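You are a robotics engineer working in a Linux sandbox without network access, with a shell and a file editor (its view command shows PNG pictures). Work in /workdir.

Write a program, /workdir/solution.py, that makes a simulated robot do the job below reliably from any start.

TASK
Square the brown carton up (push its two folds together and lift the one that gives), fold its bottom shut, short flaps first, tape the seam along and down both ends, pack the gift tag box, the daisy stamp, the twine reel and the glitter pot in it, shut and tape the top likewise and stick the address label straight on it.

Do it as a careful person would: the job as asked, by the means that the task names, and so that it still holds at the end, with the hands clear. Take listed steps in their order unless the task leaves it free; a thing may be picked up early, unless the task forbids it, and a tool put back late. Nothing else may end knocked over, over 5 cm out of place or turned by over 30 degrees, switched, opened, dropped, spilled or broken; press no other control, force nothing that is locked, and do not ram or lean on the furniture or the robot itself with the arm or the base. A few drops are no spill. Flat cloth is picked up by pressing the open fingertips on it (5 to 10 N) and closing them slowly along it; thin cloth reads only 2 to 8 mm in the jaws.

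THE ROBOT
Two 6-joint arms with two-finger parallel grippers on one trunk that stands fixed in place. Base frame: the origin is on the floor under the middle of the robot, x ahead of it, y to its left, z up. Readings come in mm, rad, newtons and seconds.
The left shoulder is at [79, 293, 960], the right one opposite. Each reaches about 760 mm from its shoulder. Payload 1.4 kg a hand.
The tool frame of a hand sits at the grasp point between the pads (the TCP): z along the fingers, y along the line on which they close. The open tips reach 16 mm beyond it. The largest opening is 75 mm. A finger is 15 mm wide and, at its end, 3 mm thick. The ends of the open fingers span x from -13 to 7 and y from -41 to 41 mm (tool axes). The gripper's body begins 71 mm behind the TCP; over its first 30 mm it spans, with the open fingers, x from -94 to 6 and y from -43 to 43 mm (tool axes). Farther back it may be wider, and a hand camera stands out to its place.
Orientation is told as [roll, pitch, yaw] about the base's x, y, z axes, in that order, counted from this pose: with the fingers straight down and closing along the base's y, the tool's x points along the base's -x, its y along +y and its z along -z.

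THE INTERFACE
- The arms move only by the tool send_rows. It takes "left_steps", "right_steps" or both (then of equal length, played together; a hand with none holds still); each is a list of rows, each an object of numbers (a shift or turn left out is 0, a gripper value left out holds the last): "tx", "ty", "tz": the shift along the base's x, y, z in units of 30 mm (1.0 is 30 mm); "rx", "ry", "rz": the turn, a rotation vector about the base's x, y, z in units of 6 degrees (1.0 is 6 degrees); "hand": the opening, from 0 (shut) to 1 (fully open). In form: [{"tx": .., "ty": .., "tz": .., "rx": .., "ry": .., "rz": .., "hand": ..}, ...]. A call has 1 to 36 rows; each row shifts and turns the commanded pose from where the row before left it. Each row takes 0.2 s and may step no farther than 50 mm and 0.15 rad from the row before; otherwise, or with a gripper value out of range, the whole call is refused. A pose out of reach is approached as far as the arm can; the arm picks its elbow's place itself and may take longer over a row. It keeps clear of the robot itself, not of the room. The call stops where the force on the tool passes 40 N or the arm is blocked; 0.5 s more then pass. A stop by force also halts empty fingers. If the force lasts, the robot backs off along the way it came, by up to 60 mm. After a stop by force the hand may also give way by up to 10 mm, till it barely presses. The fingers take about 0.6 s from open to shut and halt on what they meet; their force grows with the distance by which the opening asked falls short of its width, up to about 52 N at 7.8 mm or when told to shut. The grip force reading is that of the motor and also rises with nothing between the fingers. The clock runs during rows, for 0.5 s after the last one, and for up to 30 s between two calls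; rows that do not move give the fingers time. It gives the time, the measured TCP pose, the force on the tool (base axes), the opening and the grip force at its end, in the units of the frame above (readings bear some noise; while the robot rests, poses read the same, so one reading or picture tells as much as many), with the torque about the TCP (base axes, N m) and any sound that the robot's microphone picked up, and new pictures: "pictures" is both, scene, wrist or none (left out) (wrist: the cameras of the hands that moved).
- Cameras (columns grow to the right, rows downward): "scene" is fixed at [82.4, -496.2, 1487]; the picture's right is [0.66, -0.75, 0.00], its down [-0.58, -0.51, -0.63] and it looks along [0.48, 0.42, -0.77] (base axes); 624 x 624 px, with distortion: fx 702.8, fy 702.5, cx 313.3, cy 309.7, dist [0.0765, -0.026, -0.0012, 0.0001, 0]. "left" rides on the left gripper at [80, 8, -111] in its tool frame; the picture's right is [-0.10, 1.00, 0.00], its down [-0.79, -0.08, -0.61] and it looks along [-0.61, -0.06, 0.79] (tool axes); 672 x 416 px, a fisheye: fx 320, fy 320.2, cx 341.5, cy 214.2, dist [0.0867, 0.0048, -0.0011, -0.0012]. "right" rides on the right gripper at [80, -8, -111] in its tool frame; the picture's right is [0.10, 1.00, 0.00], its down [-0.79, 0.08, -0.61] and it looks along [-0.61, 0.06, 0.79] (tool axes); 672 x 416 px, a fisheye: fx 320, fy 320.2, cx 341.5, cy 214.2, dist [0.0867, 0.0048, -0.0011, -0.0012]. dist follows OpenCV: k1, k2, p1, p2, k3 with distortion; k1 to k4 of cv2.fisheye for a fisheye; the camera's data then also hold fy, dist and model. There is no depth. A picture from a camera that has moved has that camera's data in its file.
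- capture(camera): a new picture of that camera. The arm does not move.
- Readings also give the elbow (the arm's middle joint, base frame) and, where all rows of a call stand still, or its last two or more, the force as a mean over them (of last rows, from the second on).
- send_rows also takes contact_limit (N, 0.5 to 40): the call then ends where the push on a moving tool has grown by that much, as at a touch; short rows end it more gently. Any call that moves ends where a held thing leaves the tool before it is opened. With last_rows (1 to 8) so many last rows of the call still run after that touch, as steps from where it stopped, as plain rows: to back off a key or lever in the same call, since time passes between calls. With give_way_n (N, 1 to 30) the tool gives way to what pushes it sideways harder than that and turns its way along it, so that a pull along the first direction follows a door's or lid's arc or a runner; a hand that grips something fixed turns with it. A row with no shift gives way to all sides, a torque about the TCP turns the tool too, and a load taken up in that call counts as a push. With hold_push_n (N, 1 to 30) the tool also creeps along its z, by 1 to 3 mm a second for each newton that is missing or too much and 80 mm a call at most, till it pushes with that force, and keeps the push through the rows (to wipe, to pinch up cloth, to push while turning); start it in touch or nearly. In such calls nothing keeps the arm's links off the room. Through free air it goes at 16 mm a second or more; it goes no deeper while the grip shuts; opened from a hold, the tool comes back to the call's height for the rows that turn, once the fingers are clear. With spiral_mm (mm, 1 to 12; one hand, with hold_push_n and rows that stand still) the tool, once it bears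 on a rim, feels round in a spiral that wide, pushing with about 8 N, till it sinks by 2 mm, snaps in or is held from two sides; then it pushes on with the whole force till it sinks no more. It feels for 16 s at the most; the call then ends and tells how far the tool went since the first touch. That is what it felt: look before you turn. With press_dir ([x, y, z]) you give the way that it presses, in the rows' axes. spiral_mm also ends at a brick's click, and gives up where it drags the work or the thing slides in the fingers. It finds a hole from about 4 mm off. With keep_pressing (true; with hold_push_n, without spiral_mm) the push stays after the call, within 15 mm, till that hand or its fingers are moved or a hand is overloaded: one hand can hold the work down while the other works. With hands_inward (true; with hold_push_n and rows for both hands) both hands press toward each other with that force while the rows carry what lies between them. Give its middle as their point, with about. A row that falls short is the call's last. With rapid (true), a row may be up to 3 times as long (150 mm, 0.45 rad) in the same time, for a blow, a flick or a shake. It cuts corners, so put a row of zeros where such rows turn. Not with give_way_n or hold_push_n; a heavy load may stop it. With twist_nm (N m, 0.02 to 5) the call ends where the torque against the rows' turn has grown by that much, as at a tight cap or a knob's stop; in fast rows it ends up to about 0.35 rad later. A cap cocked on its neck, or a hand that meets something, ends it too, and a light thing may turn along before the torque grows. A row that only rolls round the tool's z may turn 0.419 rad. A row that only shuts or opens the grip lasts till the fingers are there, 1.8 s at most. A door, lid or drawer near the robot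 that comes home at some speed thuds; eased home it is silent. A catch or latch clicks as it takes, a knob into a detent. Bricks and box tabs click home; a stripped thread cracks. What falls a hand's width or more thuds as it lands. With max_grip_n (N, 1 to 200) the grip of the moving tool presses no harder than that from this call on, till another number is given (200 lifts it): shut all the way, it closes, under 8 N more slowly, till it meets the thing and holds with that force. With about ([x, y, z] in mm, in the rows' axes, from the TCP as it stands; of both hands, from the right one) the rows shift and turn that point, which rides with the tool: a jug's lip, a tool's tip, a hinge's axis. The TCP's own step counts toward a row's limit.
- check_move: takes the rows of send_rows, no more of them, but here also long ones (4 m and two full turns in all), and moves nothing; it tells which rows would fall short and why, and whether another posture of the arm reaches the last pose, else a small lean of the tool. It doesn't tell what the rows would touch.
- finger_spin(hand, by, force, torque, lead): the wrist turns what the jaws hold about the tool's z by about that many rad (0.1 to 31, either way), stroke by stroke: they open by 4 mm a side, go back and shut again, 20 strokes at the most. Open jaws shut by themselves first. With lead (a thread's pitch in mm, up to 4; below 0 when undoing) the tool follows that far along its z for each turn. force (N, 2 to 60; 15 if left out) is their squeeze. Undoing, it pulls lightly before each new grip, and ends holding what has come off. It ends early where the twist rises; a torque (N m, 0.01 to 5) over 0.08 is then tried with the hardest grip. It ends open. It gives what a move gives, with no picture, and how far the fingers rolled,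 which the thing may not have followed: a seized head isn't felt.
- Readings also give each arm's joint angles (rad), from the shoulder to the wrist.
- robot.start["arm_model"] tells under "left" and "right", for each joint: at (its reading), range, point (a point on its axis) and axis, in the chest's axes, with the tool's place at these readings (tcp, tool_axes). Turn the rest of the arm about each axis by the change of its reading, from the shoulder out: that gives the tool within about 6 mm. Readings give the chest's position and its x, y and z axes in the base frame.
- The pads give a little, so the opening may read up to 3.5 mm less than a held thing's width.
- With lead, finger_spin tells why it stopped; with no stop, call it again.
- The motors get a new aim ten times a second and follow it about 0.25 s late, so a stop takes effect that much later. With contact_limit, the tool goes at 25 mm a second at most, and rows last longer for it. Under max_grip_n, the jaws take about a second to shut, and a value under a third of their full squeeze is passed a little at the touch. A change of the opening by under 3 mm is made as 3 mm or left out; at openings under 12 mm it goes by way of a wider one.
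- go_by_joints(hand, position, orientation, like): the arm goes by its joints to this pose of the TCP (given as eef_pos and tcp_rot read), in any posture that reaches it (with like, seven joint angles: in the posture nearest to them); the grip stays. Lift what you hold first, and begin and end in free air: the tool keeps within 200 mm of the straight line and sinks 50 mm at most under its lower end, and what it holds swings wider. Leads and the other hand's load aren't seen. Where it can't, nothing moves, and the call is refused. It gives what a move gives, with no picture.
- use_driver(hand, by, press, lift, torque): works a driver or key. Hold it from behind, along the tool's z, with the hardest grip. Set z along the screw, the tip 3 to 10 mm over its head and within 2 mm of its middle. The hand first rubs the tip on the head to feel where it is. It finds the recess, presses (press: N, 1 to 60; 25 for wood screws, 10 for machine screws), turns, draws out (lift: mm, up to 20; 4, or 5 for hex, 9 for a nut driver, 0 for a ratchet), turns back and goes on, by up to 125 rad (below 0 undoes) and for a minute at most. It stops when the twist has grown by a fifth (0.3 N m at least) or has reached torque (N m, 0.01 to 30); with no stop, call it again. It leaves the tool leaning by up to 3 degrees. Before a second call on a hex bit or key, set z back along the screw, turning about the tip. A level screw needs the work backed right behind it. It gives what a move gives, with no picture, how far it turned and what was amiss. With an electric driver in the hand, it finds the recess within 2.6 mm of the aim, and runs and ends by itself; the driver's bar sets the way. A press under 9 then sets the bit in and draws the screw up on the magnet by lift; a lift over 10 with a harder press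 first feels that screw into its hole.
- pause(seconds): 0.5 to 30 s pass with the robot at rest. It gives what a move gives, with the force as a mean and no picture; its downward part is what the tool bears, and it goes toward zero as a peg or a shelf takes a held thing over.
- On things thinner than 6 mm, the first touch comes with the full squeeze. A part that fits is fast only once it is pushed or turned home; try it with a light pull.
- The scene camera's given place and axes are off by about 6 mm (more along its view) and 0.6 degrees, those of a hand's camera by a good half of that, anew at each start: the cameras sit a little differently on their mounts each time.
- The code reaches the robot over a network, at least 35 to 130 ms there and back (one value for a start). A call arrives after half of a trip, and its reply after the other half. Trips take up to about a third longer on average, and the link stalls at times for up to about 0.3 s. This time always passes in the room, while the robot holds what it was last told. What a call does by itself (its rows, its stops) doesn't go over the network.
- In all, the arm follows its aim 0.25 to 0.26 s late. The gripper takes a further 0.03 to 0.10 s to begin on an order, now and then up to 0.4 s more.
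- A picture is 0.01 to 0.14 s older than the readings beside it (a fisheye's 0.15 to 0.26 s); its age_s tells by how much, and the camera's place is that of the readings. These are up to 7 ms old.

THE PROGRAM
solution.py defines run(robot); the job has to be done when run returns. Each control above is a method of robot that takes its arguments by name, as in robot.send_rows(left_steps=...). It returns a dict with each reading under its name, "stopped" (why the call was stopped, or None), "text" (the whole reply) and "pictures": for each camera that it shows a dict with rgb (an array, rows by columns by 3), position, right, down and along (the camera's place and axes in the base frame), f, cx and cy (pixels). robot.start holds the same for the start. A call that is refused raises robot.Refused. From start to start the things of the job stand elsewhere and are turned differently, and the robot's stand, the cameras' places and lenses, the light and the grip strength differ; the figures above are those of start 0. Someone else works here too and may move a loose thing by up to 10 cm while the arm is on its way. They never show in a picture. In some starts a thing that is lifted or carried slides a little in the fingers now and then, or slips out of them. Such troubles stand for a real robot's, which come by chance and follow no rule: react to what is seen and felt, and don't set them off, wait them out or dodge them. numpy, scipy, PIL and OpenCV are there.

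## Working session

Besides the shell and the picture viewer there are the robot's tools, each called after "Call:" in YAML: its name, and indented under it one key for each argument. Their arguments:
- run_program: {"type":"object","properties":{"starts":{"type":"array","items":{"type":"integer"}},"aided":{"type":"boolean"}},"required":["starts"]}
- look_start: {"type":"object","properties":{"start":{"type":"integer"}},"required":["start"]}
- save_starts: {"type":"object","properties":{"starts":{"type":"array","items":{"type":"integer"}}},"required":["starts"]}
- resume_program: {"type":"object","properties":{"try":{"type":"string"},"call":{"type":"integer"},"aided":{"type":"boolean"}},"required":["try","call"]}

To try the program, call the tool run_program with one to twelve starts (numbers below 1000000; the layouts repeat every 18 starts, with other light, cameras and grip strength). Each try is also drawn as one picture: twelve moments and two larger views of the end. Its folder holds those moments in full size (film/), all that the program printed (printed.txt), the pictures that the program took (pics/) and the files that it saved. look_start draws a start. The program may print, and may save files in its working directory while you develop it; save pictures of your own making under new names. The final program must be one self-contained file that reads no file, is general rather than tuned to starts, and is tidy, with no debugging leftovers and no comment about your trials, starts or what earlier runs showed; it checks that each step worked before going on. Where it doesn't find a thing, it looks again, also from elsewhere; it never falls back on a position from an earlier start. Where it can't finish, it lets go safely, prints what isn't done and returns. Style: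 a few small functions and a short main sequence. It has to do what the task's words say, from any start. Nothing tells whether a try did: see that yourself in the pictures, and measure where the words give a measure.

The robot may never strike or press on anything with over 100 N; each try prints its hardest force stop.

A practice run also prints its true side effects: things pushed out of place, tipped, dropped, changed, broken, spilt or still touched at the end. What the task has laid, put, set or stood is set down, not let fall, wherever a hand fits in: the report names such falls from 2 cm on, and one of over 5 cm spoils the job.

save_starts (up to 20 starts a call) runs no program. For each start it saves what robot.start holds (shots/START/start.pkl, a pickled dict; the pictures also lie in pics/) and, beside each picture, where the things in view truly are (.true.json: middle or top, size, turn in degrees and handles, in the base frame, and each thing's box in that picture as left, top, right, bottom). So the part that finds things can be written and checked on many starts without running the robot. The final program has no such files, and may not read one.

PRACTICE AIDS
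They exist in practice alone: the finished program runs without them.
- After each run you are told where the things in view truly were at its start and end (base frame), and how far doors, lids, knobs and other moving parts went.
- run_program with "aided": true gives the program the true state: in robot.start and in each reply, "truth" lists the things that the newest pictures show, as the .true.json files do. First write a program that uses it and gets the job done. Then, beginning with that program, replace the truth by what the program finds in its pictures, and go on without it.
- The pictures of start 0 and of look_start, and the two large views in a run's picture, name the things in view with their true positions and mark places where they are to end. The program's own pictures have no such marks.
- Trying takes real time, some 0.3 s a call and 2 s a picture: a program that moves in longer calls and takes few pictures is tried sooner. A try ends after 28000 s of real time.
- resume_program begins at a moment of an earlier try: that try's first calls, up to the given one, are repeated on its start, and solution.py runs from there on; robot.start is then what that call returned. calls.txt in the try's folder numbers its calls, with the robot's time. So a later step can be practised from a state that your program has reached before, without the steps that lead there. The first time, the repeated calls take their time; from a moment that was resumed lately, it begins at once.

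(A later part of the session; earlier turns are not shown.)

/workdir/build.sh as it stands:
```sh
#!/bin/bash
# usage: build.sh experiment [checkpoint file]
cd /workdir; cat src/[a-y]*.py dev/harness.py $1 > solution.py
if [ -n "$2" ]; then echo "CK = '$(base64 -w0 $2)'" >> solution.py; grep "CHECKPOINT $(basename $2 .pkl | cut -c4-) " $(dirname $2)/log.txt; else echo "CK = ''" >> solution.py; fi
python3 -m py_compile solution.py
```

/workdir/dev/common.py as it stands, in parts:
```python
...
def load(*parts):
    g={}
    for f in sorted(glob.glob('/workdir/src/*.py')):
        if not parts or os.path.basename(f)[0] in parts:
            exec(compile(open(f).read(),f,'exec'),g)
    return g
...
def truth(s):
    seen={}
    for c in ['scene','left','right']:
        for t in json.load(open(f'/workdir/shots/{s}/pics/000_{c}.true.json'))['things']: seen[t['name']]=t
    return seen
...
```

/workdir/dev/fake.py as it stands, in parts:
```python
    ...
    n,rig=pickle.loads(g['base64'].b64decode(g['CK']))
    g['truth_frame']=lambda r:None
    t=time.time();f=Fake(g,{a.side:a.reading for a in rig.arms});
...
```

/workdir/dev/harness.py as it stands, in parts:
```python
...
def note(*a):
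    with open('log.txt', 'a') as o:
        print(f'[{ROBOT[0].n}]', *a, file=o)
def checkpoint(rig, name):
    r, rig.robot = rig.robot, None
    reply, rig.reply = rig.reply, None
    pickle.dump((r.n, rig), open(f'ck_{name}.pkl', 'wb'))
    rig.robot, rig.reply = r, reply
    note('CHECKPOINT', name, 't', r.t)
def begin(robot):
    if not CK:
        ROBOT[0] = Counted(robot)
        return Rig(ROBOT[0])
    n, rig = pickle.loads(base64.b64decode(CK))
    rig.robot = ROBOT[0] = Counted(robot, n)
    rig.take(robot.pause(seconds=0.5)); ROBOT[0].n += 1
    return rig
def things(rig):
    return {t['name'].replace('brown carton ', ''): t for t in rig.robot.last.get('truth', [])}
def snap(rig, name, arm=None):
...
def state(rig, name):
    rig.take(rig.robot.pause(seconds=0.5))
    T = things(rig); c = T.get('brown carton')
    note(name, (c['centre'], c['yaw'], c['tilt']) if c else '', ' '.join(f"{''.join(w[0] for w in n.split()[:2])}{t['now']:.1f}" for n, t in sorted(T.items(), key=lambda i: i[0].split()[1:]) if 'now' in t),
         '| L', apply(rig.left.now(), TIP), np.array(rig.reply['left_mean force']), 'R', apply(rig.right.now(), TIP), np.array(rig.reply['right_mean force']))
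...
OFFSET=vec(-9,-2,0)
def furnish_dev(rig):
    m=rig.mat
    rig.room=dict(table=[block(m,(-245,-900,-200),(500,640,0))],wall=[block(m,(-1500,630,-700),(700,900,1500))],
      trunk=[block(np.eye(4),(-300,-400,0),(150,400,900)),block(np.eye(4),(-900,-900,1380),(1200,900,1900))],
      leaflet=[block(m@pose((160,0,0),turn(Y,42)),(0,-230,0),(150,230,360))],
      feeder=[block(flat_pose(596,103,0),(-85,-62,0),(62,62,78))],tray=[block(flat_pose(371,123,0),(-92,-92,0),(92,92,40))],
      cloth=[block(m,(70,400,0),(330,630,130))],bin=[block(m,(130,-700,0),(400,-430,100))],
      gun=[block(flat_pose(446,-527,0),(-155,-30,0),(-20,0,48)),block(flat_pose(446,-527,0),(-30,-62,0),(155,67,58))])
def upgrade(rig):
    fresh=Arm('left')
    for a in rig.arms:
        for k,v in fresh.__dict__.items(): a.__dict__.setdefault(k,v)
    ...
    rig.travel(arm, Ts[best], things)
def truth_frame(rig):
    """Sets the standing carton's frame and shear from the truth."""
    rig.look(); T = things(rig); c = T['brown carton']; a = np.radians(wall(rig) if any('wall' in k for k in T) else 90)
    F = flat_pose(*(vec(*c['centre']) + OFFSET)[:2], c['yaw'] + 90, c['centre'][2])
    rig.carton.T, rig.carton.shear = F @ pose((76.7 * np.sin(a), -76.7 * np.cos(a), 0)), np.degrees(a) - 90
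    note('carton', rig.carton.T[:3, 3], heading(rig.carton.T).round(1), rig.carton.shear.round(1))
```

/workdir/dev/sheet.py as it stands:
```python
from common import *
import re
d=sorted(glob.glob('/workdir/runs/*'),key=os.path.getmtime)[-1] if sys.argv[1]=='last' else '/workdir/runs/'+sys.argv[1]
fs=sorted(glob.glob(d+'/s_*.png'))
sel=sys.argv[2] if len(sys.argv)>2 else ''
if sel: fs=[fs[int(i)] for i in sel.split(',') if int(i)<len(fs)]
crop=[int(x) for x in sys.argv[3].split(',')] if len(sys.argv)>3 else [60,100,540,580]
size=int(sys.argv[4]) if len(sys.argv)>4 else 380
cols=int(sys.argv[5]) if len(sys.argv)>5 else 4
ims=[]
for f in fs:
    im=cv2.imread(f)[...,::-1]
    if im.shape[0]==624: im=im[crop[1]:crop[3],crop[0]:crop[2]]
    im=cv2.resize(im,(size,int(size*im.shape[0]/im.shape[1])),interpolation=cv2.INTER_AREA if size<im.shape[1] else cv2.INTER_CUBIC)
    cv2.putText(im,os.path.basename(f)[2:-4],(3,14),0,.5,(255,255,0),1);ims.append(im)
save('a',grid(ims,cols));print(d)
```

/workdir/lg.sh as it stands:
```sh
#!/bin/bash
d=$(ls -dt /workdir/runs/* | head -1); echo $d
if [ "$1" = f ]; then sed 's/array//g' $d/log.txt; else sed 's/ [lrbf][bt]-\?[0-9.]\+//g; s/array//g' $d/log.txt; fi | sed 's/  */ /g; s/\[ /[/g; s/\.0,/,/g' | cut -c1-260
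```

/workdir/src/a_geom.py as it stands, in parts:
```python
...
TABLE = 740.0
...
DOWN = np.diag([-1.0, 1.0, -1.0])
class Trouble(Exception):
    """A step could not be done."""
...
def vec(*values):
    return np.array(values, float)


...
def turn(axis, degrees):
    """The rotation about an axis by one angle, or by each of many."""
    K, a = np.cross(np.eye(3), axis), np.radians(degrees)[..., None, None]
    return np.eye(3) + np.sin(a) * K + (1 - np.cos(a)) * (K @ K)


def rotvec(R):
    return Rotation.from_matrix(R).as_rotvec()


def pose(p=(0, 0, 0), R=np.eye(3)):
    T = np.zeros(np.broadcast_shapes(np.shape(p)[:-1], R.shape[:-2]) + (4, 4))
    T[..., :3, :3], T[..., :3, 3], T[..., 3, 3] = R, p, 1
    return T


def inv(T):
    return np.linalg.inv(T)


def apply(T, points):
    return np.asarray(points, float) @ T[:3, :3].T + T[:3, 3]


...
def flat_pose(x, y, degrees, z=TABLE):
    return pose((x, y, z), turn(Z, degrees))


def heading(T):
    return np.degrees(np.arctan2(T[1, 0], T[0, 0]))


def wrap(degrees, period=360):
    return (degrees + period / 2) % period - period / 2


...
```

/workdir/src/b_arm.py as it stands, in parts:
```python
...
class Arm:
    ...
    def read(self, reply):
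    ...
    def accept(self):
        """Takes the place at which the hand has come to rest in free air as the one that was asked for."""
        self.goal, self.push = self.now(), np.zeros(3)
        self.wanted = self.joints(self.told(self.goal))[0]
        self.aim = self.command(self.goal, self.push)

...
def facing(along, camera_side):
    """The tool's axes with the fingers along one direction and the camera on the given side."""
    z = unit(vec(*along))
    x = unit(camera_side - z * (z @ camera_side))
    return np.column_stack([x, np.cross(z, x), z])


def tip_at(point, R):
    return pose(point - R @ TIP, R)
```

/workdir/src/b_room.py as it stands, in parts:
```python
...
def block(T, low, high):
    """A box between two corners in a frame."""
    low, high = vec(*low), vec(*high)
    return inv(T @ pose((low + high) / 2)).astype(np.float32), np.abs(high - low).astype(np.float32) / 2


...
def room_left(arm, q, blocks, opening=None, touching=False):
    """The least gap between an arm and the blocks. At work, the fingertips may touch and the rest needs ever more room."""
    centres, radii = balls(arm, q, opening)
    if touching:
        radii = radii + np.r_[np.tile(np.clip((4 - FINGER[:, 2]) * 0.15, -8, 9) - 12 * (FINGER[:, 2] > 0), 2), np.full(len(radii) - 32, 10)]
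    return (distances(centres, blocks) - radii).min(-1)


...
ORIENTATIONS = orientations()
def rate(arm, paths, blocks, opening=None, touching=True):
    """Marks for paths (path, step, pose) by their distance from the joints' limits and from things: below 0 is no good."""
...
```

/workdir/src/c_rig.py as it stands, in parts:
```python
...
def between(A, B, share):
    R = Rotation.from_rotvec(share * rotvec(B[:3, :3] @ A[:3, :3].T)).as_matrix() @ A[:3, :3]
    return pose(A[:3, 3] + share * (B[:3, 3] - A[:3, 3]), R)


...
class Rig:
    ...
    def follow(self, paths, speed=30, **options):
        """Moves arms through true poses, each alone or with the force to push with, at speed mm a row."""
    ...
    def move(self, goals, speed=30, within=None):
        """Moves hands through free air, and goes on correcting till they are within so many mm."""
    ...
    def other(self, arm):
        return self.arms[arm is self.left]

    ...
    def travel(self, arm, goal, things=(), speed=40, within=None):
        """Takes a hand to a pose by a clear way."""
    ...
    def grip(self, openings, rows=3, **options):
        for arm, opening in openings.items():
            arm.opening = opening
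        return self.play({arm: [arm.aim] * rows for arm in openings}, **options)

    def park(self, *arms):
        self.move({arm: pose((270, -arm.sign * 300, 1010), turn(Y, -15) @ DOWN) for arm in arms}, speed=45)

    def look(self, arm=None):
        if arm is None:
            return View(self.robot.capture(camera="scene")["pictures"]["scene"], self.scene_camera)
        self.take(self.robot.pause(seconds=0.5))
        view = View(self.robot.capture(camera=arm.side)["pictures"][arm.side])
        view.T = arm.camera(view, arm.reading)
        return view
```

```bash
cd /workdir; for r in 012 013; do sed 's/ [lrbf][bt]-\?[0-9.]\+//g; s/array//g;s/  */ /g' runs/${r}_start16/log.txt | cut -c1-200 | tail -14; done; cd dev; cat > t20.py <<'E'
from common import *
g=load('a');globals().update(g)
mats=pickle.load(open('mats.pkl','rb'));print(type(mats), type(mats[0]))
for s in range(18):
    m=mats[s]; m=m if isinstance(m,np.ndarray) else m[0]
    T=truth(s);f=lambda n:(apply(inv(m),T[n]['centre'])[:2].round(0).astype(int).tolist(),int(wrap(T[n]['yaw']+90-heading(m)))) if n in T else None
    print(s,'h',int(heading(m)),'L',apply(inv(m),(60,300,0))[:2].astype(int),'R',apply(inv(m),(60,-300,0))[:2].astype(int),'C',f('brown carton'),'tray',f('picking tray'),'lab',f('address label'))
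E
python3 t20.py
```

```text
[60] above ([425.0, -140.0, 742.0], -90.0, 0) rw2.0 lw2.0 bw178.0 | L [415.9 -21.2 800.7] [-2.8 2.5 1.3] R [ 412.8 -406.6 798.7] [-3.1 2.2 0.6]
[65] ready ([425.0, -140.0, 742.0], -90.0, 0) lw2.0 rw2.0 bw178.0 | L [413.8 -30.1 744.6] [-0.9 0.7 -1.6] R [ 416.3 -405.1 745.7] [ 3.1 -1.8 -1.7]
[67] stop ([425.0, -140.0, 742.0], -90.0, 0) lw2.0 rw2.0 bw178.0 | L [413.3 -32.2 744. ] [-2.7 6.7 14.1] R [ 416.1 -402.6 744.7] [ 2.8 -2.2 -0.8]
[69] push 5 0 None ([425.0, -138.0, 742.0], -90.0, 0) rw2.0 lw2.0 bw178.0 | L [413.3 -32.1 743.6] [-3.3 8.3 15.1] R [ 414. -395.8 745. ] [ 3.3 -6.2 -1.5]
[71] push 10 0 None ([425.0, -138.0, 742.0], -90.0, 0) rw2.0 lw2.0 bw178.0 | L [413.3 -31.8 744. ] [-3.8 12.3 15.3] R [ 413.7 -395.9 744.9] [ 3. -11.2 -1.1]
[73] push 10 10 None ([425.0, -138.0, 744.0], -90.0, 1) rw2.0 lw2.0 bw178.0 | L [413.9 -32.3 744.5] [-3.5 12.3 15. ] R [ 414.3 -396.1 753.4] [ 1.2 -9.8 -2.1]
[75] push 10 20 None ([425.0, -138.0, 747.0], -90.0, 3) rw2.0 lw2.0 bw178.0 | L [413.9 -32.3 744.5] [-3.4 12.5 15.3] R [ 413.4 -395.7 761.7] [ 0.1 -9.4 -2. ]
[77] push 14 20 None ([425.0, -138.0, 748.0], -90.0, 3) rw2.0 lw2.0 bw178.0 | L [413.5 -31.9 743.9] [-2.8 14.5 15.6] R [ 414.4 -396. 765.8] [ -1. -12.5 -0.9]
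[79] push 18 20 None ([425.0, -138.0, 748.0], -90.0, 3) rw2.0 lw2.0 bw178.0 | L [413. -31.7 743.4] [-3.3 18.2 15.2] R [ 414.5 -396.8 766. ] [ -0.4 -17.2 -0.8]
[81] push 22 20 None ([425.0, -138.0, 748.0], -90.0, 3) rw2.0 lw2.0 bw178.0 | L [412.8 -31.3 742.8] [-3.7 22.7 15.1] R [ 414.9 -397. 766.5] [ 1. -22.4 -0.3]
[83] push 26 20 None ([425.0, -138.0, 748.0], -90.0, 3) rw2.0 lw2.0 bw178.0 | L [413.4 -30.6 742.5] [-3.7 24.6 15.3] R [ 415.5 -397.6 766.7] [ 0.1 -26. 0.3]
[85] push 30 20 None ([425.0, -137.0, 742.0], -90.0, 0) lw11.0 rw11.0 bw169.0 | L [413.9 -30.6 743.3] [-3.3 28.5 15.2] R [ 414.8 -396.4 769.1] [ 1.2 -30.1 1.5]
[86] pushed ([425.0, -137.0, 742.0], -90.0, 0) lw11 bw169 | L [413.9 -30.6 743.3] [-2.6 28.6 14. ] R [ 414.8 -396.4 769.1] [ 1.4 -30.6 2.1]
[86] CHECKPOINT gave t 109.5
[90] arc 15 None ([424.0, -137.0, 742.0], -91.0, 0) lw14.2 bw165.8 | L [413.7 -31.5 743.6] [-3. 13.5 13.3] R [ 411.6 -391.7 776.7] [ 1.5 -14.4 -0.7]
[92] arc 25 None ([426.0, -137.0, 752.0], -90.0, 5) lw11.3 bw168.7 | L [412.5 -32.1 743.1] [-2.6 8.6 14.2] R [ 416.2 -387.9 803.6] [ 1.9 -8.1 -1.1]
[94] arc 40 None ([428.0, -136.0, 763.0], -89.0, 12) lw9.6 bw170.4 | L [413.4 -32.2 743.7] [-1.6 5.1 13.7] R [ 422.4 -380. 837.1] [ 0.1 -7. -1.1]
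[95] arc40 ([428.0, -136.0, 763.0], -89.0, 12) lw10 rw10 bw170 | L [413.4 -32.2 743.7] [-1.7 5.2 13.5] R [ 422.4 -380. 837.1] [ 0.4 -6.6 -1.2]
[97] arc 60 None ([432.0, -133.0, 774.0], -86.0, 18) lw9.6 rw9.6 bw170.4 | L [414. -32.1 744. ] [-3.2 4.8 13.2] R [ 435.4 -366.4 872.4] [ 2.2 -10.2 1.9]
[99] arc 80 None ([432.0, -139.0, 743.0], -87.0, 0) lw74.6 rw74.6 bw105.4 | L [413.8 -32. 744. ] [-1.9 3.3 12.4] R [ 429. -289.2 882.1] [ 3.2 -3.5 1.3]
[101] arc 95 None ([429.0, -140.0, 743.0], -88.0, 1) lw92.3 rw92.3 bw87.7 | L [413.8 -32. 744. ] [-1.7 3.6 13.2] R [ 419.7 -245.3 877.8] [ 3.8 -2.5 0.8]
[102] arc95 ([429.0, -140.0, 743.0], -88.0, 1) lw92 rw92 bw88 | L [413.8 -32. 744. ] [-2.1 3.2 12.9] R [ 419.7 -245.3 877.8] [ 3.5 -2.3 1.1]
[104] back 85 None ([426.0, -140.0, 743.0], -90.0, 1) lw84.7 rw84.7 bw95.3 | L [413.8 -32. 744. ] [-2. 3.5 12.8] R [ 416.6 -263.2 878.2] [-3.9 0.1 -0.5]
[106] back 70 None ([427.0, -140.0, 742.0], -89.0, 0) lw72.3 rw72.3 bw107.7 | L [413.8 -32. 744. ] [-2.1 3.7 13.3] R [ 415.7 -296.1 868.8] [-3.1 0.9 -0.2]
[108] back 50 None ([427.0, -139.0, 742.0], -89.0, 0) lw54.2 rw54.2 bw125.8 | L [413.8 -32. 744. ] [-2.3 3.6 13.1] R [ 415. -336.9 844.9] [-3.9 1.5 0.2]
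[109] back ([427.0, -139.0, 742.0], -89.0, 0) lw54 rw54 bw126 | L [413.8 -32. 744. ] [-1.5 3.4 12.8] R [ 415. -336.9 844.9] [-3. 1.3 -0.3]
[111] later ([427.0, -139.0, 742.0], -89.0, 0) lw54.0 rw54.0 bw126.0 | L [413.6 -32.3 744.1] [-2.1 3.7 13.2] R [ 415.7 -337. 845.4] [-2.2 0.8 0.6]
[111] CHECKPOINT half t 148.5
<class 'dict'> <class 'tuple'>
0 h 0 L [-470  458] R [-470 -141] C None tray ([-101, 319], -1) lab ([89, 333], 2)
1 h 0 L [-369  451] R [-370 -148] C ([-52, 39], -7) tray ([-99, 326], 0) lab ([75, 296], -4)
2 h 0 L [-378  391] R [-376 -208] C ([-53, 65], 2) tray ([-98, 301], 11) lab ([73, 279], 0)
3 h 0 L [-484  444] R [-483 -155] C ([-49, 71], -7) tray ([-95, 310], 3) lab ([70, 298], 1)
4 h 0 L [-542  494] R [-535 -105] C None tray ([-109, 327], -16) lab ([81, 306], 8)
5 h 44 L [-330  417] R [-752   -8] C ([-73, 59], -13) tray ([-108, 328], -10) lab ([77, 302], -3)
6 h 0 L [-398  440] R [-403 -159] C ([-55, 56], 8) tray ([-79, 313], 0) lab ([97, 308], -1)
7 h 0 L [-487  490] R [-483 -109] C None tray ([-117, 323], -4) lab ([60, 289], 5)
8 h 0 L [-419  497] R [-422 -102] C ([-72, 59], 0) tray ([-90, 314], 0) lab ([77, 298], -3)
9 h 0 L [-405  442] R [-403 -157] C ([-25, 59], -20) tray ([-85, 319], 0) lab ([93, 308], -13)
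10 h 0 L [-320  455] R [-319 -144] C ([-74, 75], 3) tray ([-79, 321], -4) lab ([93, 324], -13)
11 h 0 L [-519  453] R [-518 -146] C ([-61, 73], 4) tray ([-85, 320], 6) lab ([84, 316], -3)
12 h 0 L [-391  395] R [-386 -204] C ([-69, 77], -19) tray ([-115, 324], -6) lab ([72, 316], 5)
13 h 45 L [-270  453] R [-700   35] C ([-65, 98], 6) tray ([-81, 359], -18) lab ([98, 355], -9)
14 h 44 L [-331  422] R [-754   -3] C ([-60, 64], 0) tray ([-107, 329], 0) lab ([93, 309], 0)
15 h 0 L [-522  492] R [-519 -107] C ([-51, 42], 8) tray ([-101, 319], 0) lab ([76, 283], -4)
16 h 0 L [-412  495] R [-413 -104] C ([-49, 55], 0) tray ([-93, 320], 0) lab ([106, 300], 0)
17 h 0 L [-422  489] R [-430 -110] C ([-63, 45], 0) tray ([-105, 311], 0) lab ([94, 288], 0)
```

```bash
cd /workdir; cat > src/f_carton.py <<'E'


# ---------------------------------------------------------------- the carton

HALF = vec(78.5, 108.5, 51)
BOARD, FLAP = 3.5, 76.0
PANELS = list(itertools.product(("short", "long"), (1, -1)))


class Carton:
    """The opened carton. Its frame sits in the middle: x across the seam, y along it, z to the end that is worked on."""

    def __init__(self, T, shear=0.0, folds=None):
        self.T, self.shear = T, shear
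        self.folds = folds or {(kind, side, end): 0.0 for kind, side in PANELS for end in (1, -1)}

    def moved(self, T=None, shear=None):
        return Carton(self.T if T is None else T, self.shear if shear is None else shear, dict(self.folds))

    def wall(self, kind, side):
        """A wall's frame: x along it, y out of its outer face, z to the end that is worked on."""
        slant = turn(Z, self.shear)
        if kind == "short":
            return self.T @ pose(side * (HALF[1] - BOARD / 2) * Y, slant @ turn(Z, 90 - 90 * side))
        return self.T @ pose(slant @ X * side * (HALF[0] - BOARD / 2), turn(Z, -90 * side))

    def flap(self, kind, side, angle=None, end=1):
        """A flap's frame: x along its crease, y out of its outer face, z to its free edge."""
        crease = pose((HALF[2] - 4 * (kind == "short")) * Z, turn(X, self.folds[kind, side, end] if angle is None else angle))
        return self.wall(kind, side) @ pose(R=turn(Y, 90 - 90 * end)) @ crease

    def blocks(self, but=()):
        parts = []
        for kind, side in PANELS:
            wide = HALF[0 if kind == "short" else 1]
            parts.append(block(self.wall(kind, side), (-wide, -2, -HALF[2]), (wide, 2, HALF[2] - 4)))
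            parts += [block(self.flap(kind, side, end=end), (5 - wide, -2, 0), (wide - 5, 2, FLAP))
                      for end in (1, -1) if end < 0 or (kind, side) not in but]
        return parts


def lying(front, shear):
    """The carton on its side, given the place of the wall that lies on the mat."""
    return Carton(front @ pose(BOARD / 2 * Z, turn(Y, -90)) @ pose(turn(Z, shear) @ X * (HALF[0] - BOARD / 2)), shear)


def best(rig, arm, paths, things, opening, cost=0):
    """The mark and the path of the best of many paths for a hand at work."""
    marks = rate(arm, paths, [part for group in rig.room.values() for part in group] + list(things), opening)
    merits = np.where(marks > 0, 100 + marks - cost, marks)
    k = np.argmax(merits)
    note("choose", arm.side, (marks > 0).sum(), "of", len(marks), "mark", marks[k].round(1), "along", paths[k, 1, :3, 2] * 100, "cam", paths[k, 1, :3, 0] * 100)
    return merits[k], paths[k]


def choose(rig, arm, paths, things, opening, cost=0):
    merit, path = best(rig, arm, paths, things, opening, cost)
    if merit <= 0:
        raise Trouble(f"the {arm.side} hand cannot get at its work")
    return path


def open_up(rig, front):
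    """Pushes the two folds of the flat carton together and raises the one that gives."""
    left, right = rig.arms
    angles = vec(0, 0, 0, 0, 7.5, 8, 14, 22, 32, 45, 60, 78, 95, 70, 45, 20)
    pushes = vec(0, 0, 5, 10, 12, 33, 26, 20, 14, 9, 4, 1, 0, 0, 0, 0)
    reach = np.interp(angles, (25, 95), (153, 135)) + np.r_[8, 6, np.zeros(12), 10, 20]
    tips = apply(front, vec(0, -105, 3) - np.einsum("nij,nj->ni", turn(X, -angles), np.c_[0 * reach, reach, 0 * reach + 1]))
    tips[0] += 55 * Z
    stops = apply(front, vec([0, 120, 60], [0, 112, 6], [0, 108, 1]))
    flat, plans = [block(front, (-127, -255, 0), (127, 105, 8))], {}
    for arm, points, along, more in ((left, stops, (0.5, -0.6, -1), lying(front, 5.0).blocks()), (right, tips, (0.2, 0.3, -1), [])):
        wanted = front[:3, :3] @ facing(along, -X)
        offs = np.degrees(np.linalg.norm(rotvec(ORIENTATIONS @ wanted.T), axis=1))
        axes = np.concatenate([[wanted], ORIENTATIONS[offs < 50]])
        plans[arm] = choose(rig, arm, tip_at(points, axes[:, None]), more, 0, np.r_[0, offs[offs < 50]] / 3)
    rig.grip({left: 0, right: 0})
    for arm in rig.arms:
        rig.travel(arm, plans[arm][0], flat)
    rig.move({arm: plans[arm][1] for arm in rig.arms}, speed=15, within=1.5)
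    forces = pushes[:, None] * (front[:3, :3] @ turn(X, -angles / 2) @ Y)
    rig.follow({left: [(plans[left][2], -3 * front[:3, 1] - 10 * Z)]}, speed=5)
    for part, speed in ((slice(2, 6), 5), (slice(5, 13), 8), (slice(13, None), 15)):
        stopped = rig.follow({left: [(plans[left][2], -(0.8 * push + 1) * front[:3, 1] - 10 * Z) for push in pushes[part]],
                              right: list(zip(plans[right][part], forces[part]))}, speed)
        state(rig, f"open {stopped}")
    rig.move({left: plans[left][0] @ pose(-40 * Z), right: pose(40 * Z - 20 * front[:3, 1]) @ plans[right][-1]})


def stand_up(rig, carton, goal):
    """Takes the lying carton by its upper flap and rolls it upright over its far lower edge."""
    edge = inv(carton.T) @ carton.flap("long", -1, 0, end=-1) @ pose(FLAP * Z)
    edge = pose(edge[:3, 3])
    tilts = vec(0, 0, 0, 12, 25, 38, 48, 58, 68, 79, 90, 90)
    start = carton.T @ edge @ pose(R=turn(Y, 90))
    stages = carton.moved(np.array([between(start, goal @ edge, min(tilt / 48, 1)) @ pose(R=turn(Y, tilt - 90)) @ inv(edge) for tilt in tilts]))
    paths, costs = [], []
    for first, last, along, yaw, roll in itertools.product((-15, -25, -35, -45), (-10, 0, 10), (-40, 0, 40), range(-50, 51, 10), (0, 180)):
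        flaps = stages.flap("long", 1, first + (last - first) * tilts / 90)
        flaps[:3] = pose(vec([-45, 0, 8], [-10, 0, -0.5 * abs(first)], [0, 0, 0]) @ start[:3, :3].T) @ flaps[:3]
        flaps[-1] = flaps[-1] @ pose((0, 0, 65))
        paths.append(flaps @ pose((along, 0, 42), turn(Y, yaw) @ turn(X, 180) @ turn(Z, roll)))
        costs.append((abs(first) + abs(last) + abs(along) / 2 + abs(yaw) / 2) / 12)
    options = {arm: best(rig, arm, np.array(paths), stages.blocks(but=[("long", 1)]), 0.8, np.array(costs)) for arm in rig.arms}
    arm = max(options, key=lambda arm: options[arm][0])
    merit, plan = options[arm]
    if merit <= 0:
        raise Trouble("no hand can stand the carton up")
    rig.rest(rig.other(arm), carton.blocks())
    rig.grip({arm: 0.8})
    rig.travel(arm, plan[0], carton.blocks(), within=2)
    rig.follow({arm: plan[1:3]}, speed=10)
    rig.grip({arm: 0}, rows=5)
    snap(rig, "pinched")
    rig.follow({arm: plan[3:7]}, speed=12)
    snap(rig, "half")
    rig.follow({arm: [(T, -1.5 * Z) for T in plan[7:-1]]}, speed=12)
    snap(rig, "up")
    rig.follow({arm: plan[-2:-1]})
    rig.grip({arm: 0.6})
    rig.move({arm: plan[-1]}, speed=15)
    carton.T = goal


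def pinches(rig, arm, stages, kind, side, things=()):
    """A way to take an upright flap from above and to keep hold of it through the carton's stages, and to let go."""
    flaps, paths, costs = stages.flap(kind, side, 0), [], []
    for along, yaw, roll in itertools.product((-25, 0, 25), range(-40, 41, 10), (0, 180)):
        grips = flaps @ pose((along, 0, 52), turn(Y, yaw) @ turn(X, 180) @ turn(Z, roll))
        grips[[0, -1]] = grips[[0, -1]] @ pose(-55 * Z)
        paths.append(grips)
        costs.append((abs(along) + abs(yaw) / 2) / 12)
    return choose(rig, arm, np.array(paths), [*stages.blocks(but=[(kind, side)]), *things], 0.7, np.array(costs))


def square(rig, carton, spot, over=55):
    """Takes both short flaps, bends the carton past square so that it stays square, and sets it on the spot."""
    shears = np.r_[[carton.shear] * 2, np.linspace(carton.shear, over, 7), over / 2, 0, 0, 0]
    places = [carton.T] * 2 + [pose(15 * Z) @ spot @ pose(R=turn(Z, -shear / 2)) for shear in shears[2:-2]] + [spot] * 2
    stages = carton.moved(np.array(places), shears)
    plans = {arm: pinches(rig, arm, stages, "short", -arm.sign) for arm in rig.arms}
    rig.grip({arm: 0.7 for arm in plans})
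    for arm, plan in plans.items():
        rig.travel(arm, plan[0], carton.blocks(), within=2)
    rig.follow({arm: plan[1:2] for arm, plan in plans.items()}, speed=12)
    rig.grip({arm: 0 for arm in plans}, rows=5)
    snap(rig, "both")
    rig.follow({arm: plan[2:9] for arm, plan in plans.items()}, speed=12)
    snap(rig, "over")
    rig.follow({arm: plan[9:-1] for arm, plan in plans.items()}, speed=12)
    snap(rig, "square")
    carton.T, carton.shear = spot, 0.0
    return plans


def sweep(rig, arm, carton, kind, side, to, things=()):
    """A path on which shut fingers sweep a flap of the upper end over to an angle."""
    angles = np.r_[0, 0, np.linspace(0, to, 9)]
    spots = vec([0, 30, 100], [0, 25, 58], *[[0, 3, np.interp(angle, (60, 130), (58, 40))] for angle in angles[2:]])
    frames = carton.flap(kind, side, angles)
    tips = (frames @ pose(spots))[:, :3, 3]
    paths = tip_at(tips, ORIENTATIONS[ORIENTATIONS[:, 2, 2] < -0.7, None])
    cost = 10 * np.abs(paths[:, 0, :3, 0] @ frames[0, :3, 1]) + 30 * np.abs(paths[:, 0, :3, 2] @ frames[0, :3, 1] + 0.2)
    return choose(rig, arm, paths, [*carton.blocks(but=[(kind, side)]), *things], 0, cost), angles
E
python3 - <<'E'
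s=open('/workdir/src/c_rig.py').read()
s=s.replace('''    def park(self, *arms):
        self.move({arm: pose((270, -arm.sign * 300, 1010), turn(Y, -15) @ DOWN) for arm in arms}, speed=45)
''','''    def park(self, *arms):
        self.move({arm: pose((270, -arm.sign * 300, 1010), turn(Y, -15) @ DOWN) for arm in arms}, speed=45)

    def rest(self, arm, things=()):
        """Takes a hand out of the other one's way."""
        self.travel(arm, pose((250, -arm.sign * 420, 1030), turn(Z, -arm.sign * 30) @ turn(Y, -20) @ DOWN), things)
''')
open('/workdir/src/c_rig.py','w').write(s)
s=open('/workdir/dev/harness.py').read()
s=s[:s.index('def truth_frame')]+'''def truth_front(rig):
    rig.look(); T = things(rig); c = T['brown carton']
    a = wall(rig) if any('wall' in k for k in T) else 90
    return flat_pose(*(vec(*c['centre']) + OFFSET)[:2], c['yaw'] + 90), a - 90
def truth_frame(rig):
    """Sets the standing carton's frame and shear from the truth."""
    F, shear = truth_front(rig)
    z = things(rig)['brown carton']['centre'][2]
    rig.carton.T, rig.carton.shear = pose((z - TABLE) * Z) @ F @ pose(turn(Z, shear) @ X * 76.75), shear
    note('carton', rig.carton.T[:3, 3], heading(rig.carton.T).round(1), round(shear, 1))
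'''
open('/workdir/dev/harness.py','w').write(s)
s=open('/workdir/dev/fake.py').read()
s=s.replace("g['truth_frame']=lambda r:None","g['truth_frame']=lambda r:None; fr=iter([-88.,-50.,-50]); g['truth_front']=lambda r:(g['flat_pose'](416,-140,0),next(fr))")
open('/workdir/dev/fake.py','w').write(s)
E
cat > dev/e1.py <<'E'

def run(robot):
    rig=begin(robot); upgrade(rig); furnish_dev(rig)
    L,R=rig.arms
    L.accept();R.accept()
    front,_=truth_front(rig)
    open_up(rig,front)
    snap(rig,'opened')
    rig.carton=carton=lying(*truth_front(rig))
    checkpoint(rig,'opened')
    spot=flat_pose(365,-150,5,TABLE+127)
    stand_up(rig,carton,spot@pose(R=turn(Z,-carton.shear/2)))
    snap(rig,'stood')
    truth_frame(rig)
    checkpoint(rig,'stood')
    rig.plans=square(rig,carton,spot)
    checkpoint(rig,'square')
    rig.grip({R:0.7}); state(rig,'right open')
E
./build.sh dev/e1.py runs/012_start16/ck_cal.pkl; cd dev; python3 fake.py
```

```text
[56] CHECKPOINT cal t 74.8
   reachable 212 of 230
   along [ 24.6 -59.4 -76.6] cam [-96.6  -8.3 -24.6] gaps [  2.4  -6.3 -11.3] block 6 [184. 184.  40.] ball 40 [401.2  48.3 796.7]
   along [ 24.6 -59.4 -76.6] cam [-95.4 -28.7  -8.4] gaps [  5.   -9.  -13.6] block 6 [184. 184.  40.] ball 40 [393.5  48.1 794.4]
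   along [ -0.  -50.  -86.6] cam [-96.6 -22.4  12.9] gaps [ -7.  -10.3 -13.8] block 11 [157.   4.  98.] ball 38 [429.6  -8.8 836.1]
choose left 0 of 230 mark -0.5 along [ 80.3 -48.8 -34.2] cam [-57.4 -78.8 -22.2]
TROUBLE the left hand cannot get at its work
robot time 0.5 cpu 0.061988115310668945 bad 0
```

```bash
cd /workdir; python3 - <<'E'
s=open('/workdir/src/f_carton.py').read()
a=s.index('def open_up');b=s.index('def stand_up')
s=s[:a]+'''def near(wanted, degrees):
    """The tool axes within an angle of the wanted ones, and how far off each is."""
    offs = np.degrees(np.linalg.norm(rotvec(ORIENTATIONS @ wanted.T), axis=1))
    return np.concatenate([[wanted], ORIENTATIONS[offs < degrees]]), np.r_[0, offs[offs < degrees]]


def open_up(rig, front):
    """Pushes the two folds of the flat carton together and raises the one that gives."""
    left, right = rig.arms
    angles = vec(0, 0, 0, 0, 7.5, 8, 14, 22, 32, 45, 60, 78, 95, 70, 45, 25)
    pushes = vec(0, 0, 5, 10, 12, 33, 26, 20, 14, 9, 4, 2, 1, 0, 0, 0)
    late = np.interp(np.maximum.accumulate(angles), (32, 95), (0, 1))
    fronts = front @ pose(-60 * late[:, None] * Y)
    reach = np.interp(angles, (25, 95), (153, 135)) + np.r_[8, 6, np.zeros(12), 10, 20]
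    tips = fronts @ pose((0, -105, 3), turn(X, -angles)) @ pose(-np.c_[0 * reach, reach, 0 * reach + 1])
    stops = fronts @ pose(vec([0, 116, 55], [0, 112, 6], *[[0, 108, 1 + 3 * (share > 0)] for share in late[2:]]))
    tips[0, 2, 3] += 50
    axes, offs = near(front[:3, :3] @ facing((0.2, 0.3, -1), -X), 50)
    plans = {right: choose(rig, right, tip_at(tips[:, :3, 3], axes[:, None]), [], 0, offs / 3)}
    axes, offs = near(front[:3, :3] @ facing((0.5, -0.4, -1), -X), 50)
    paths = tip_at(stops[:, :3, 3], turn(front[:3, 0], -18 * late) @ axes[:, None])
    plans[left] = choose(rig, left, paths, lying(fronts, angles - 90).blocks(), 0, offs / 3)
    rig.grip({left: 0, right: 0})
    for arm in rig.arms:
        rig.travel(arm, plans[arm][0], [block(front, (-127, -255, 0), (127, 105, 8))])
    rig.move({arm: plans[arm][1] for arm in rig.arms}, speed=15, within=1.5)
    forces = {right: pushes[:, None] * (front[:3, :3] @ turn(X, -angles / 2) @ Y),
              left: -(0.8 * pushes[:, None] + 1) * front[:3, 1] - 10 * (late[:, None] == 0) * Z}
    rig.follow({left: [(plans[left][2], forces[left][2])]}, speed=5)
    for part, speed in ((slice(2, 6), 5), (slice(5, 9), 6), (slice(9, 13), 8), (slice(13, None), 15)):
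        stopped = rig.follow({arm: list(zip(plans[arm][part], forces[arm][part])) for arm in rig.arms}, speed)
        state(rig, f"open {stopped}")
    rig.move({arm: pose(40 * Z - 25 * arm.sign * front[:3, 1]) @ plans[arm][-1] for arm in rig.arms})


'''+s[b:]
open('/workdir/src/f_carton.py','w').write(s)
s=open('/workdir/src/b_room.py').read()
s=s.replace("np.full(len(radii) - 32, 10)","np.full(len(radii) - 32, 6)").replace("* 0.15, -8, 9)","* 0.1, -8, 6)")
open('/workdir/src/b_room.py','w').write(s)
s=open('/workdir/dev/harness.py').read()
s=s.replace("tray=[block(flat_pose(371,123,0),(-92,-92,0),(92,92,40))]","tray=[block(flat_pose(371,123,0),(-92,-92,0),(92,92,14)),block(flat_pose(371,123,0),(-72,-72,0),(72,72,40))]")
open('/workdir/dev/harness.py','w').write(s)
s=open('/workdir/dev/fake.py').read()
s=s.replace("g['flat_pose'](416,-140,0),next(fr))","g['flat_pose'](416,-140-60*((a:=next(fr))>-80),0),a)")
open('/workdir/dev/fake.py','w').write(s)
E
./build.sh dev/e1.py runs/012_start16/ck_cal.pkl; cd dev; python3 fake.py
```

```text
[56] CHECKPOINT cal t 74.8
choose right 103 of 244 mark 5.4 along [ 26.2  22.  -94. ] cam [-96.5   3.  -26.2]
choose left 7 of 240 mark 2.4 along [ 25.  -43.3 -86.6] cam [-96.7  -5.8 -25. ]
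choose left 8 of 792 mark 3.8 along [ 52.7 -76.6 -36.9] cam [ 62.8  64.3 -43.9]
choose right 7 of 792 mark 1.1 along [ 69.6 -17.4 -69.6] cam [-12.3 -98.5  12.3]
   reachable 0 of 54
   best margin [ 72.3  88.6  82.8  75.4  65.9  53.7  38.1  16.8 -20.   29.9  55.6  61.7  41.9] [-51.   61.4 -76.2  99.5  39.7 -81.6]
choose left 0 of 54 mark -16.2 along [ 60.4 -22.  -76.6] cam [-72.   26.2 -64.3]
TROUBLE the left hand cannot get at its work
robot time 52.20000000000002 cpu 1.6298246383666992 bad 0
```

```bash
cd /workdir; python3 - <<'E'
s=open('/workdir/src/f_carton.py').read()
s=s.replace('''    flaps, paths, costs = stages.flap(kind, side, 0), [], []
    for along, yaw, roll in itertools.product((-25, 0, 25), range(-40, 41, 10), (0, 180)):
        grips = flaps @ pose((along, 0, 52), turn(Y, yaw) @ turn(X, 180) @ turn(Z, roll))
''','''    paths, costs = [], []
    for bend, along, yaw, roll in itertools.product((0, -6, -12), (-25, 0, 25), range(-40, 41, 10), (0, 180)):
        grips = stages.flap(kind, side, bend) @ pose((along, 0, 52), turn(Y, yaw) @ turn(X, 180) @ turn(Z, roll))
''').replace("costs.append((abs(along) + abs(yaw) / 2) / 12)","costs.append((abs(along) + abs(yaw) / 2 - 2 * bend) / 12)")
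open('/workdir/src/f_carton.py','w').write(s)
E
sed -i 's/flat_pose(365,-150,5,/flat_pose(350,-135,0,/' dev/e1.py
./build.sh dev/e1.py runs/012_start16/ck_cal.pkl; cd dev; python3 fake.py
```

```text
[56] CHECKPOINT cal t 74.8
choose right 103 of 244 mark 5.4 along [ 26.2  22.  -94. ] cam [-96.5   3.  -26.2]
choose left 7 of 240 mark 2.4 along [ 25.  -43.3 -86.6] cam [-96.7  -5.8 -25. ]
choose left 12 of 792 mark 4.0 along [ 52.7 -76.6 -36.9] cam [ 62.8  64.3 -43.9]
choose right 6 of 792 mark 1.1 along [ 69.6 -17.4 -69.6] cam [-12.3 -98.5  12.3]
choose left 9 of 162 mark 5.6 along [ 37.7 -37.4 -84.7] cam [-82.9  27.2 -48.9]
choose right 12 of 162 mark 5.8 along [ 39.3   3.3 -91.9] cam [-82.2  46.2 -33.5]
robot time 75.20000000000005 cpu 2.0170352458953857 bad 0
```

Call:
resume_program:
  try: "runs/012_start16"
  call: 56
  aided: true

```text
start 16: the program crashed; ended at 105 s after 16 calls; force stops 1, the hardest at 40 N; side effects: none; picture: runs/034_start16/film.png
truly, at the start (base frame, mm): brown carton middle [425.0, -140.0, 742.0], turned -90.0 degrees; gift tag box middle [422.0, 160.0, 758.0], turned -90.0 degrees; brown carton inside top [380.0, -140.0, 818.0], turned -90.0 degrees; daisy stamp middle [338.0, 83.0, 756.0], turned -90.0 degrees; twine reel middle [338.0, 167.0, 761.0], turned -90.0 degrees; glitter pot middle [422.0, 75.0, 761.0], turned -90.0 degrees; address label middle [579.0, 105.0, 815.0], turned -90.0 degrees; brown carton left bottom flap middle [340.0, -110.0, 748.0], turned to 0.0 degrees (shut 90.0, open 0.0); brown carton front bottom flap middle [336.0, -140.0, 742.0], turned to 0.0 degrees (shut 90.0, open 0.0); picking tray middle [380.0, 125.0, 746.0], turned -90.0 degrees; brown carton left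 wall middle [425.0, -110.0, 748.0], turned to 2.0 degrees (shut 90.0, open 0.0); brown carton back bottom flap middle [336.0, -290.0, 751.0], turned to 0.0 degrees (shut 90.0, open 0.0); brown carton left top flap middle [510.0, -110.0, 748.0], turned to 0.0 degrees (shut 90.0, open 0.0); brown carton back wall middle [425.0, -290.0, 751.0], turned to 178.0 degrees (shut 90.0, open 0.0); brown carton front top flap middle [514.0, -140.0, 742.0], turned to 0.0 degrees (shut 90.0, open 0.0); brown carton right bottom flap middle [340.0, -320.0, 744.0], turned to -0.0 degrees (shut 90.0, open 0.0)
truly, at the end (base frame, mm): brown carton middle [423.0, -144.0, 742.0], turned -89.0 degrees; gift tag box middle [422.0, 160.0, 758.0], turned -90.0 degrees; brown carton inside top [379.0, -144.0, 818.0], turned -89.0 degrees; daisy stamp middle [338.0, 83.0, 756.0], turned -90.0 degrees; twine reel middle [338.0, 167.0, 761.0], turned -90.0 degrees; glitter pot middle [422.0, 75.0, 761.0], turned -90.0 degrees; address label middle [579.0, 105.0, 815.0], turned -90.0 degrees; blue tape gun middle [457.0, -529.0, 769.0], turned -1.0 degrees; brown carton left wall middle [423.0, -113.0, 748.0], turned to 2.0 degrees (shut 90.0, open 0.0); brown carton left bottom flap middle [338.0, -114.0, 748.0], turned to 0.0 degrees (shut 90.0, open 0.0); brown carton left top flap middle [508.0, -112.0, 748.0], turned to 0.0 degrees (shut 90.0, open 0.0); brown carton front bottom flap middle [334.0, -145.0, 742.0], turned to 0.0 degrees (shut 90.0, open 0.0); picking tray middle [380.0, 125.0, 746.0], turned -90.0 degrees; brown carton front top flap middle [512.0, -143.0, 742.0], turned to 0.0 degrees (shut 90.0, open 0.0); brown carton right top flap middle [510.0, -323.0, 744.0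], turned to -0.1 degrees (shut 90.0, open 0.0); brown carton right wall middle [425.0, -324.0, 744.0], turned to 2.0 degrees (shut 90.0, open 0.0)
truly, parts that move: brown carton left bottom flap turns from 90 (shut) to 0 (open) degrees: 0 at the start, 0 to 0 on the way, 0 at the end; brown carton front bottom flap turns from 90 (shut) to 0 (open) degrees: 0 at the start, 0 to 0 on the way, 0 at the end; brown carton left wall turns from 90 (shut) to 0 (open) degrees: 2 at the start, 2 to 2 on the way, 2 at the end; brown carton back bottom flap turns from 90 (shut) to 0 (open) degrees: 0 at the start, 0 to 0.1 on the way, 0.1 at the end; brown carton left top flap turns from 90 (shut) to 0 (open) degrees: 0 at the start, 0 to 0 on the way, 0 at the end; brown carton back wall turns from 90 (shut) to 0 (open) degrees: 178 at the start, 178 to 178 on the way, 178 at the end; brown carton front top flap turns from 90 (shut) to 0 (open) degrees: 0 at the start, 0 to 0 on the way, 0 at the end; brown carton right bottom flap turns from 90 (shut) to 0 (open) degrees: -0 at the start, -0 to -0 on the way, -0 at the end
Traceback (most recent call last):
  File "solution.py", line 1029, in run
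    open_up(rig,front)
    ~~~~~~~^^^^^^^^^^^
  File "solution.py", line 797, in open_up
    rig.move({arm: pose(40 * Z - 25 * arm.sign * front[:3, 1]) @ plans[arm][-1] for arm in rig.arms})
    ~~~~~~~~^^^^^^^^^^^^^^^^^^^^^^^^^^^^^^^^^^^^^^^^^^^^^^^^^^^^^^^^^^^^^^^^^^^^^^^^^^^^^^^^^^^^^^^^^
  File "solution.py", line 434, in move
    stopped = self.follow({arm: [T] for arm, T in goals.items()}, speed)
  File "solution.py", line 429, in follow
    return self.play(tracks, **options)
           ~~~~~~~~~^^^^^^^^^^^^^^^^^^^
  File "solution.py", line 408, in play
    self.take(self.robot.send_rows(**steps, **options))
              ~~~~~~~~~~~~~~~~~~~~^^^^^^^^^^^^^^^^^^^^
  File "solution.py", line 926, in g
    r = f(**kw)
Refused: row 1 steps farther than a row can; nothing moved
```

```bash
cd /workdir; ./lg.sh f | grep -v choose; tail -3 $(ls -dt runs/*|head -1)/printed.txt; cd dev; python3 sheet.py last "" 60,100,540,580 300 4
```

```text
/workdir/runs/034_start16
[65] open None ([424, -142, 742.0], -90, 0) rb-0.0 lb0.0 bb0.1 rt-0.1 lt0.0 bt0.1 rw2.0 lw2.0 bw178.0 | L [416.2 -24.9 743.1] [-0.4 1.2 1.4] R [419.2 -401.8 761.7] [-0.3 0.4 -0. ]
[67] open None ([424, -143, 742.0], -90, 0) lb0.0 fb0.0 lt0.0 ft0.0 rt-0.1 lw2.0 rw2.0 | L [419.4 -25.1 739.5] [-16.4 3.3 26.6] R [452.8 -463.6 779.1] [3.3 -1. -1.3]
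[69] open None ([424, -143, 742.0], -90, 0) lb0.0 fb0.0 lt0.0 ft0.0 rt-0.1 lw2.0 rw2.0 | L [421.2 -26.4 737.4] [-17.3 11.4 28.2] R [474.5 -452.6 826.8] [3.6 -1.5 -0.9]
[71] open stopped in row 6 (left hand): the force on the tool passed its limit at 40 N (the readings are from after the stop); the commanded pose is now the measured one ([423, -144, 742.0], -89, 0) lb0.0 fb0.0 lt0.0 ft0.0 rt-0.1 lw2.0 rw2.0 | L [407.5 -31.6 7
Refused: row 1 steps farther than a row can; nothing movedTraceback (most recent call last):
  File "/workdir/dev/sheet.py", line 16, in <module>
    save('a',grid(ims,cols));print(d)
             ~~~~^^^^^^^^^^
  File "/workdir/dev/common.py", line 23, in grid
    h=max(i.shape[0] for i in ims);w=max(i.shape[1] for i in ims)
ValueError: max() iterable argument is empty
```

View /workdir/v/a.png

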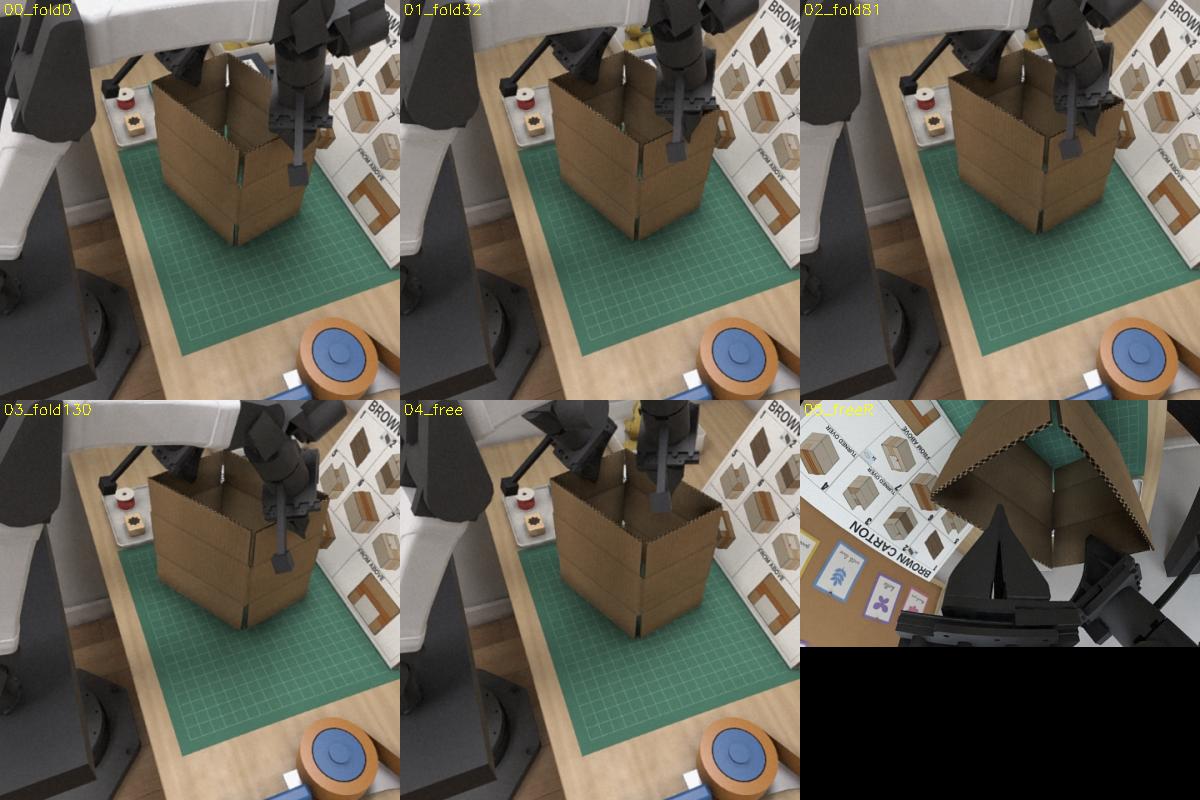

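```bash
cd /workdir; cut -c1-330 runs/034_start16/trace.txt | tail -12; grep -c OUT runs/034_start16/log.txt
```

```text
60 t=81.1 send_rows [('left_steps', 12)] stopped=None L [415.6, -24.4, 812.9] F[0.7, -0.2, 1.6] w0.0 
61 t=83.5 send_rows [('right_steps', 9)] stopped=None R [420.1, -403.9, 804.9] F[-2.7, 2.4, 1.1] w0.0 
62 t=85.0 send_rows [('left_steps', 4), ('right_steps', 4)] stopped=None L [416.3, -29.8, 763.6] F[-1.0, 2.8, 4.1] w0.0 R [420.1, -402.6, 756.3] F[2.2, -2.8, 4.7] w0.0 
63 t=86.5 send_rows [('left_steps', 4)] stopped=None L [411.7, -32.0, 759.1] F[-1.5, 8.5, 15.5] w0.0 
64 t=90.7 send_rows [('left_steps', 17), ('right_steps', 17)] stopped=None L [411.1, -39.4, 763.8] F[-0.3, 30.9, 16.3] w0.0 R [418.4, -381.3, 775.1] F[1.1, -33.5, 0.0] w0.0 
65 t=92.3 pause [('seconds', 0.5)] stopped=None  
66 t=95.7 send_rows [('left_steps', 13), ('right_steps', 13)] stopped=None L [416.3, -28.2, 756.4] F[-16.8, 3.1, 26.2] w0.0 R [453.3, -450.3, 783.3] F[4.4, -1.7, -1.1] w0.0 
67 t=96.8 pause [('seconds', 0.5)] stopped=None  
68 t=100.8 send_rows [('left_steps', 16), ('right_steps', 16)] stopped=None L [421.7, -25.0, 756.7] F[-17.0, 10.7, 27.5] w0.0 R [476.5, -445.2, 830.4] F[4.2, -2.0, -0.6] w0.0 
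69 t=102.0 pause [('seconds', 0.5)] stopped=None  
70 t=103.8 send_rows [('left_steps', 14), ('right_steps', 14)] stopped=stopped in row 6 (left hand): the force on the tool passed its limit at 40 N (the readings are from after the stop); the commanded pose is now the measured one L [409.5, -27.9, 760.2] F[-0.5, -0.7, 1.4] w0.0 R [477.0, -490.7, 831.5] F[2.7, -1.5, -1.0] w0.0 st
71 t=105.1 pause [('seconds', 0.5)] stopped=None  stops so far: 1, the hardest at 40 N
0
```

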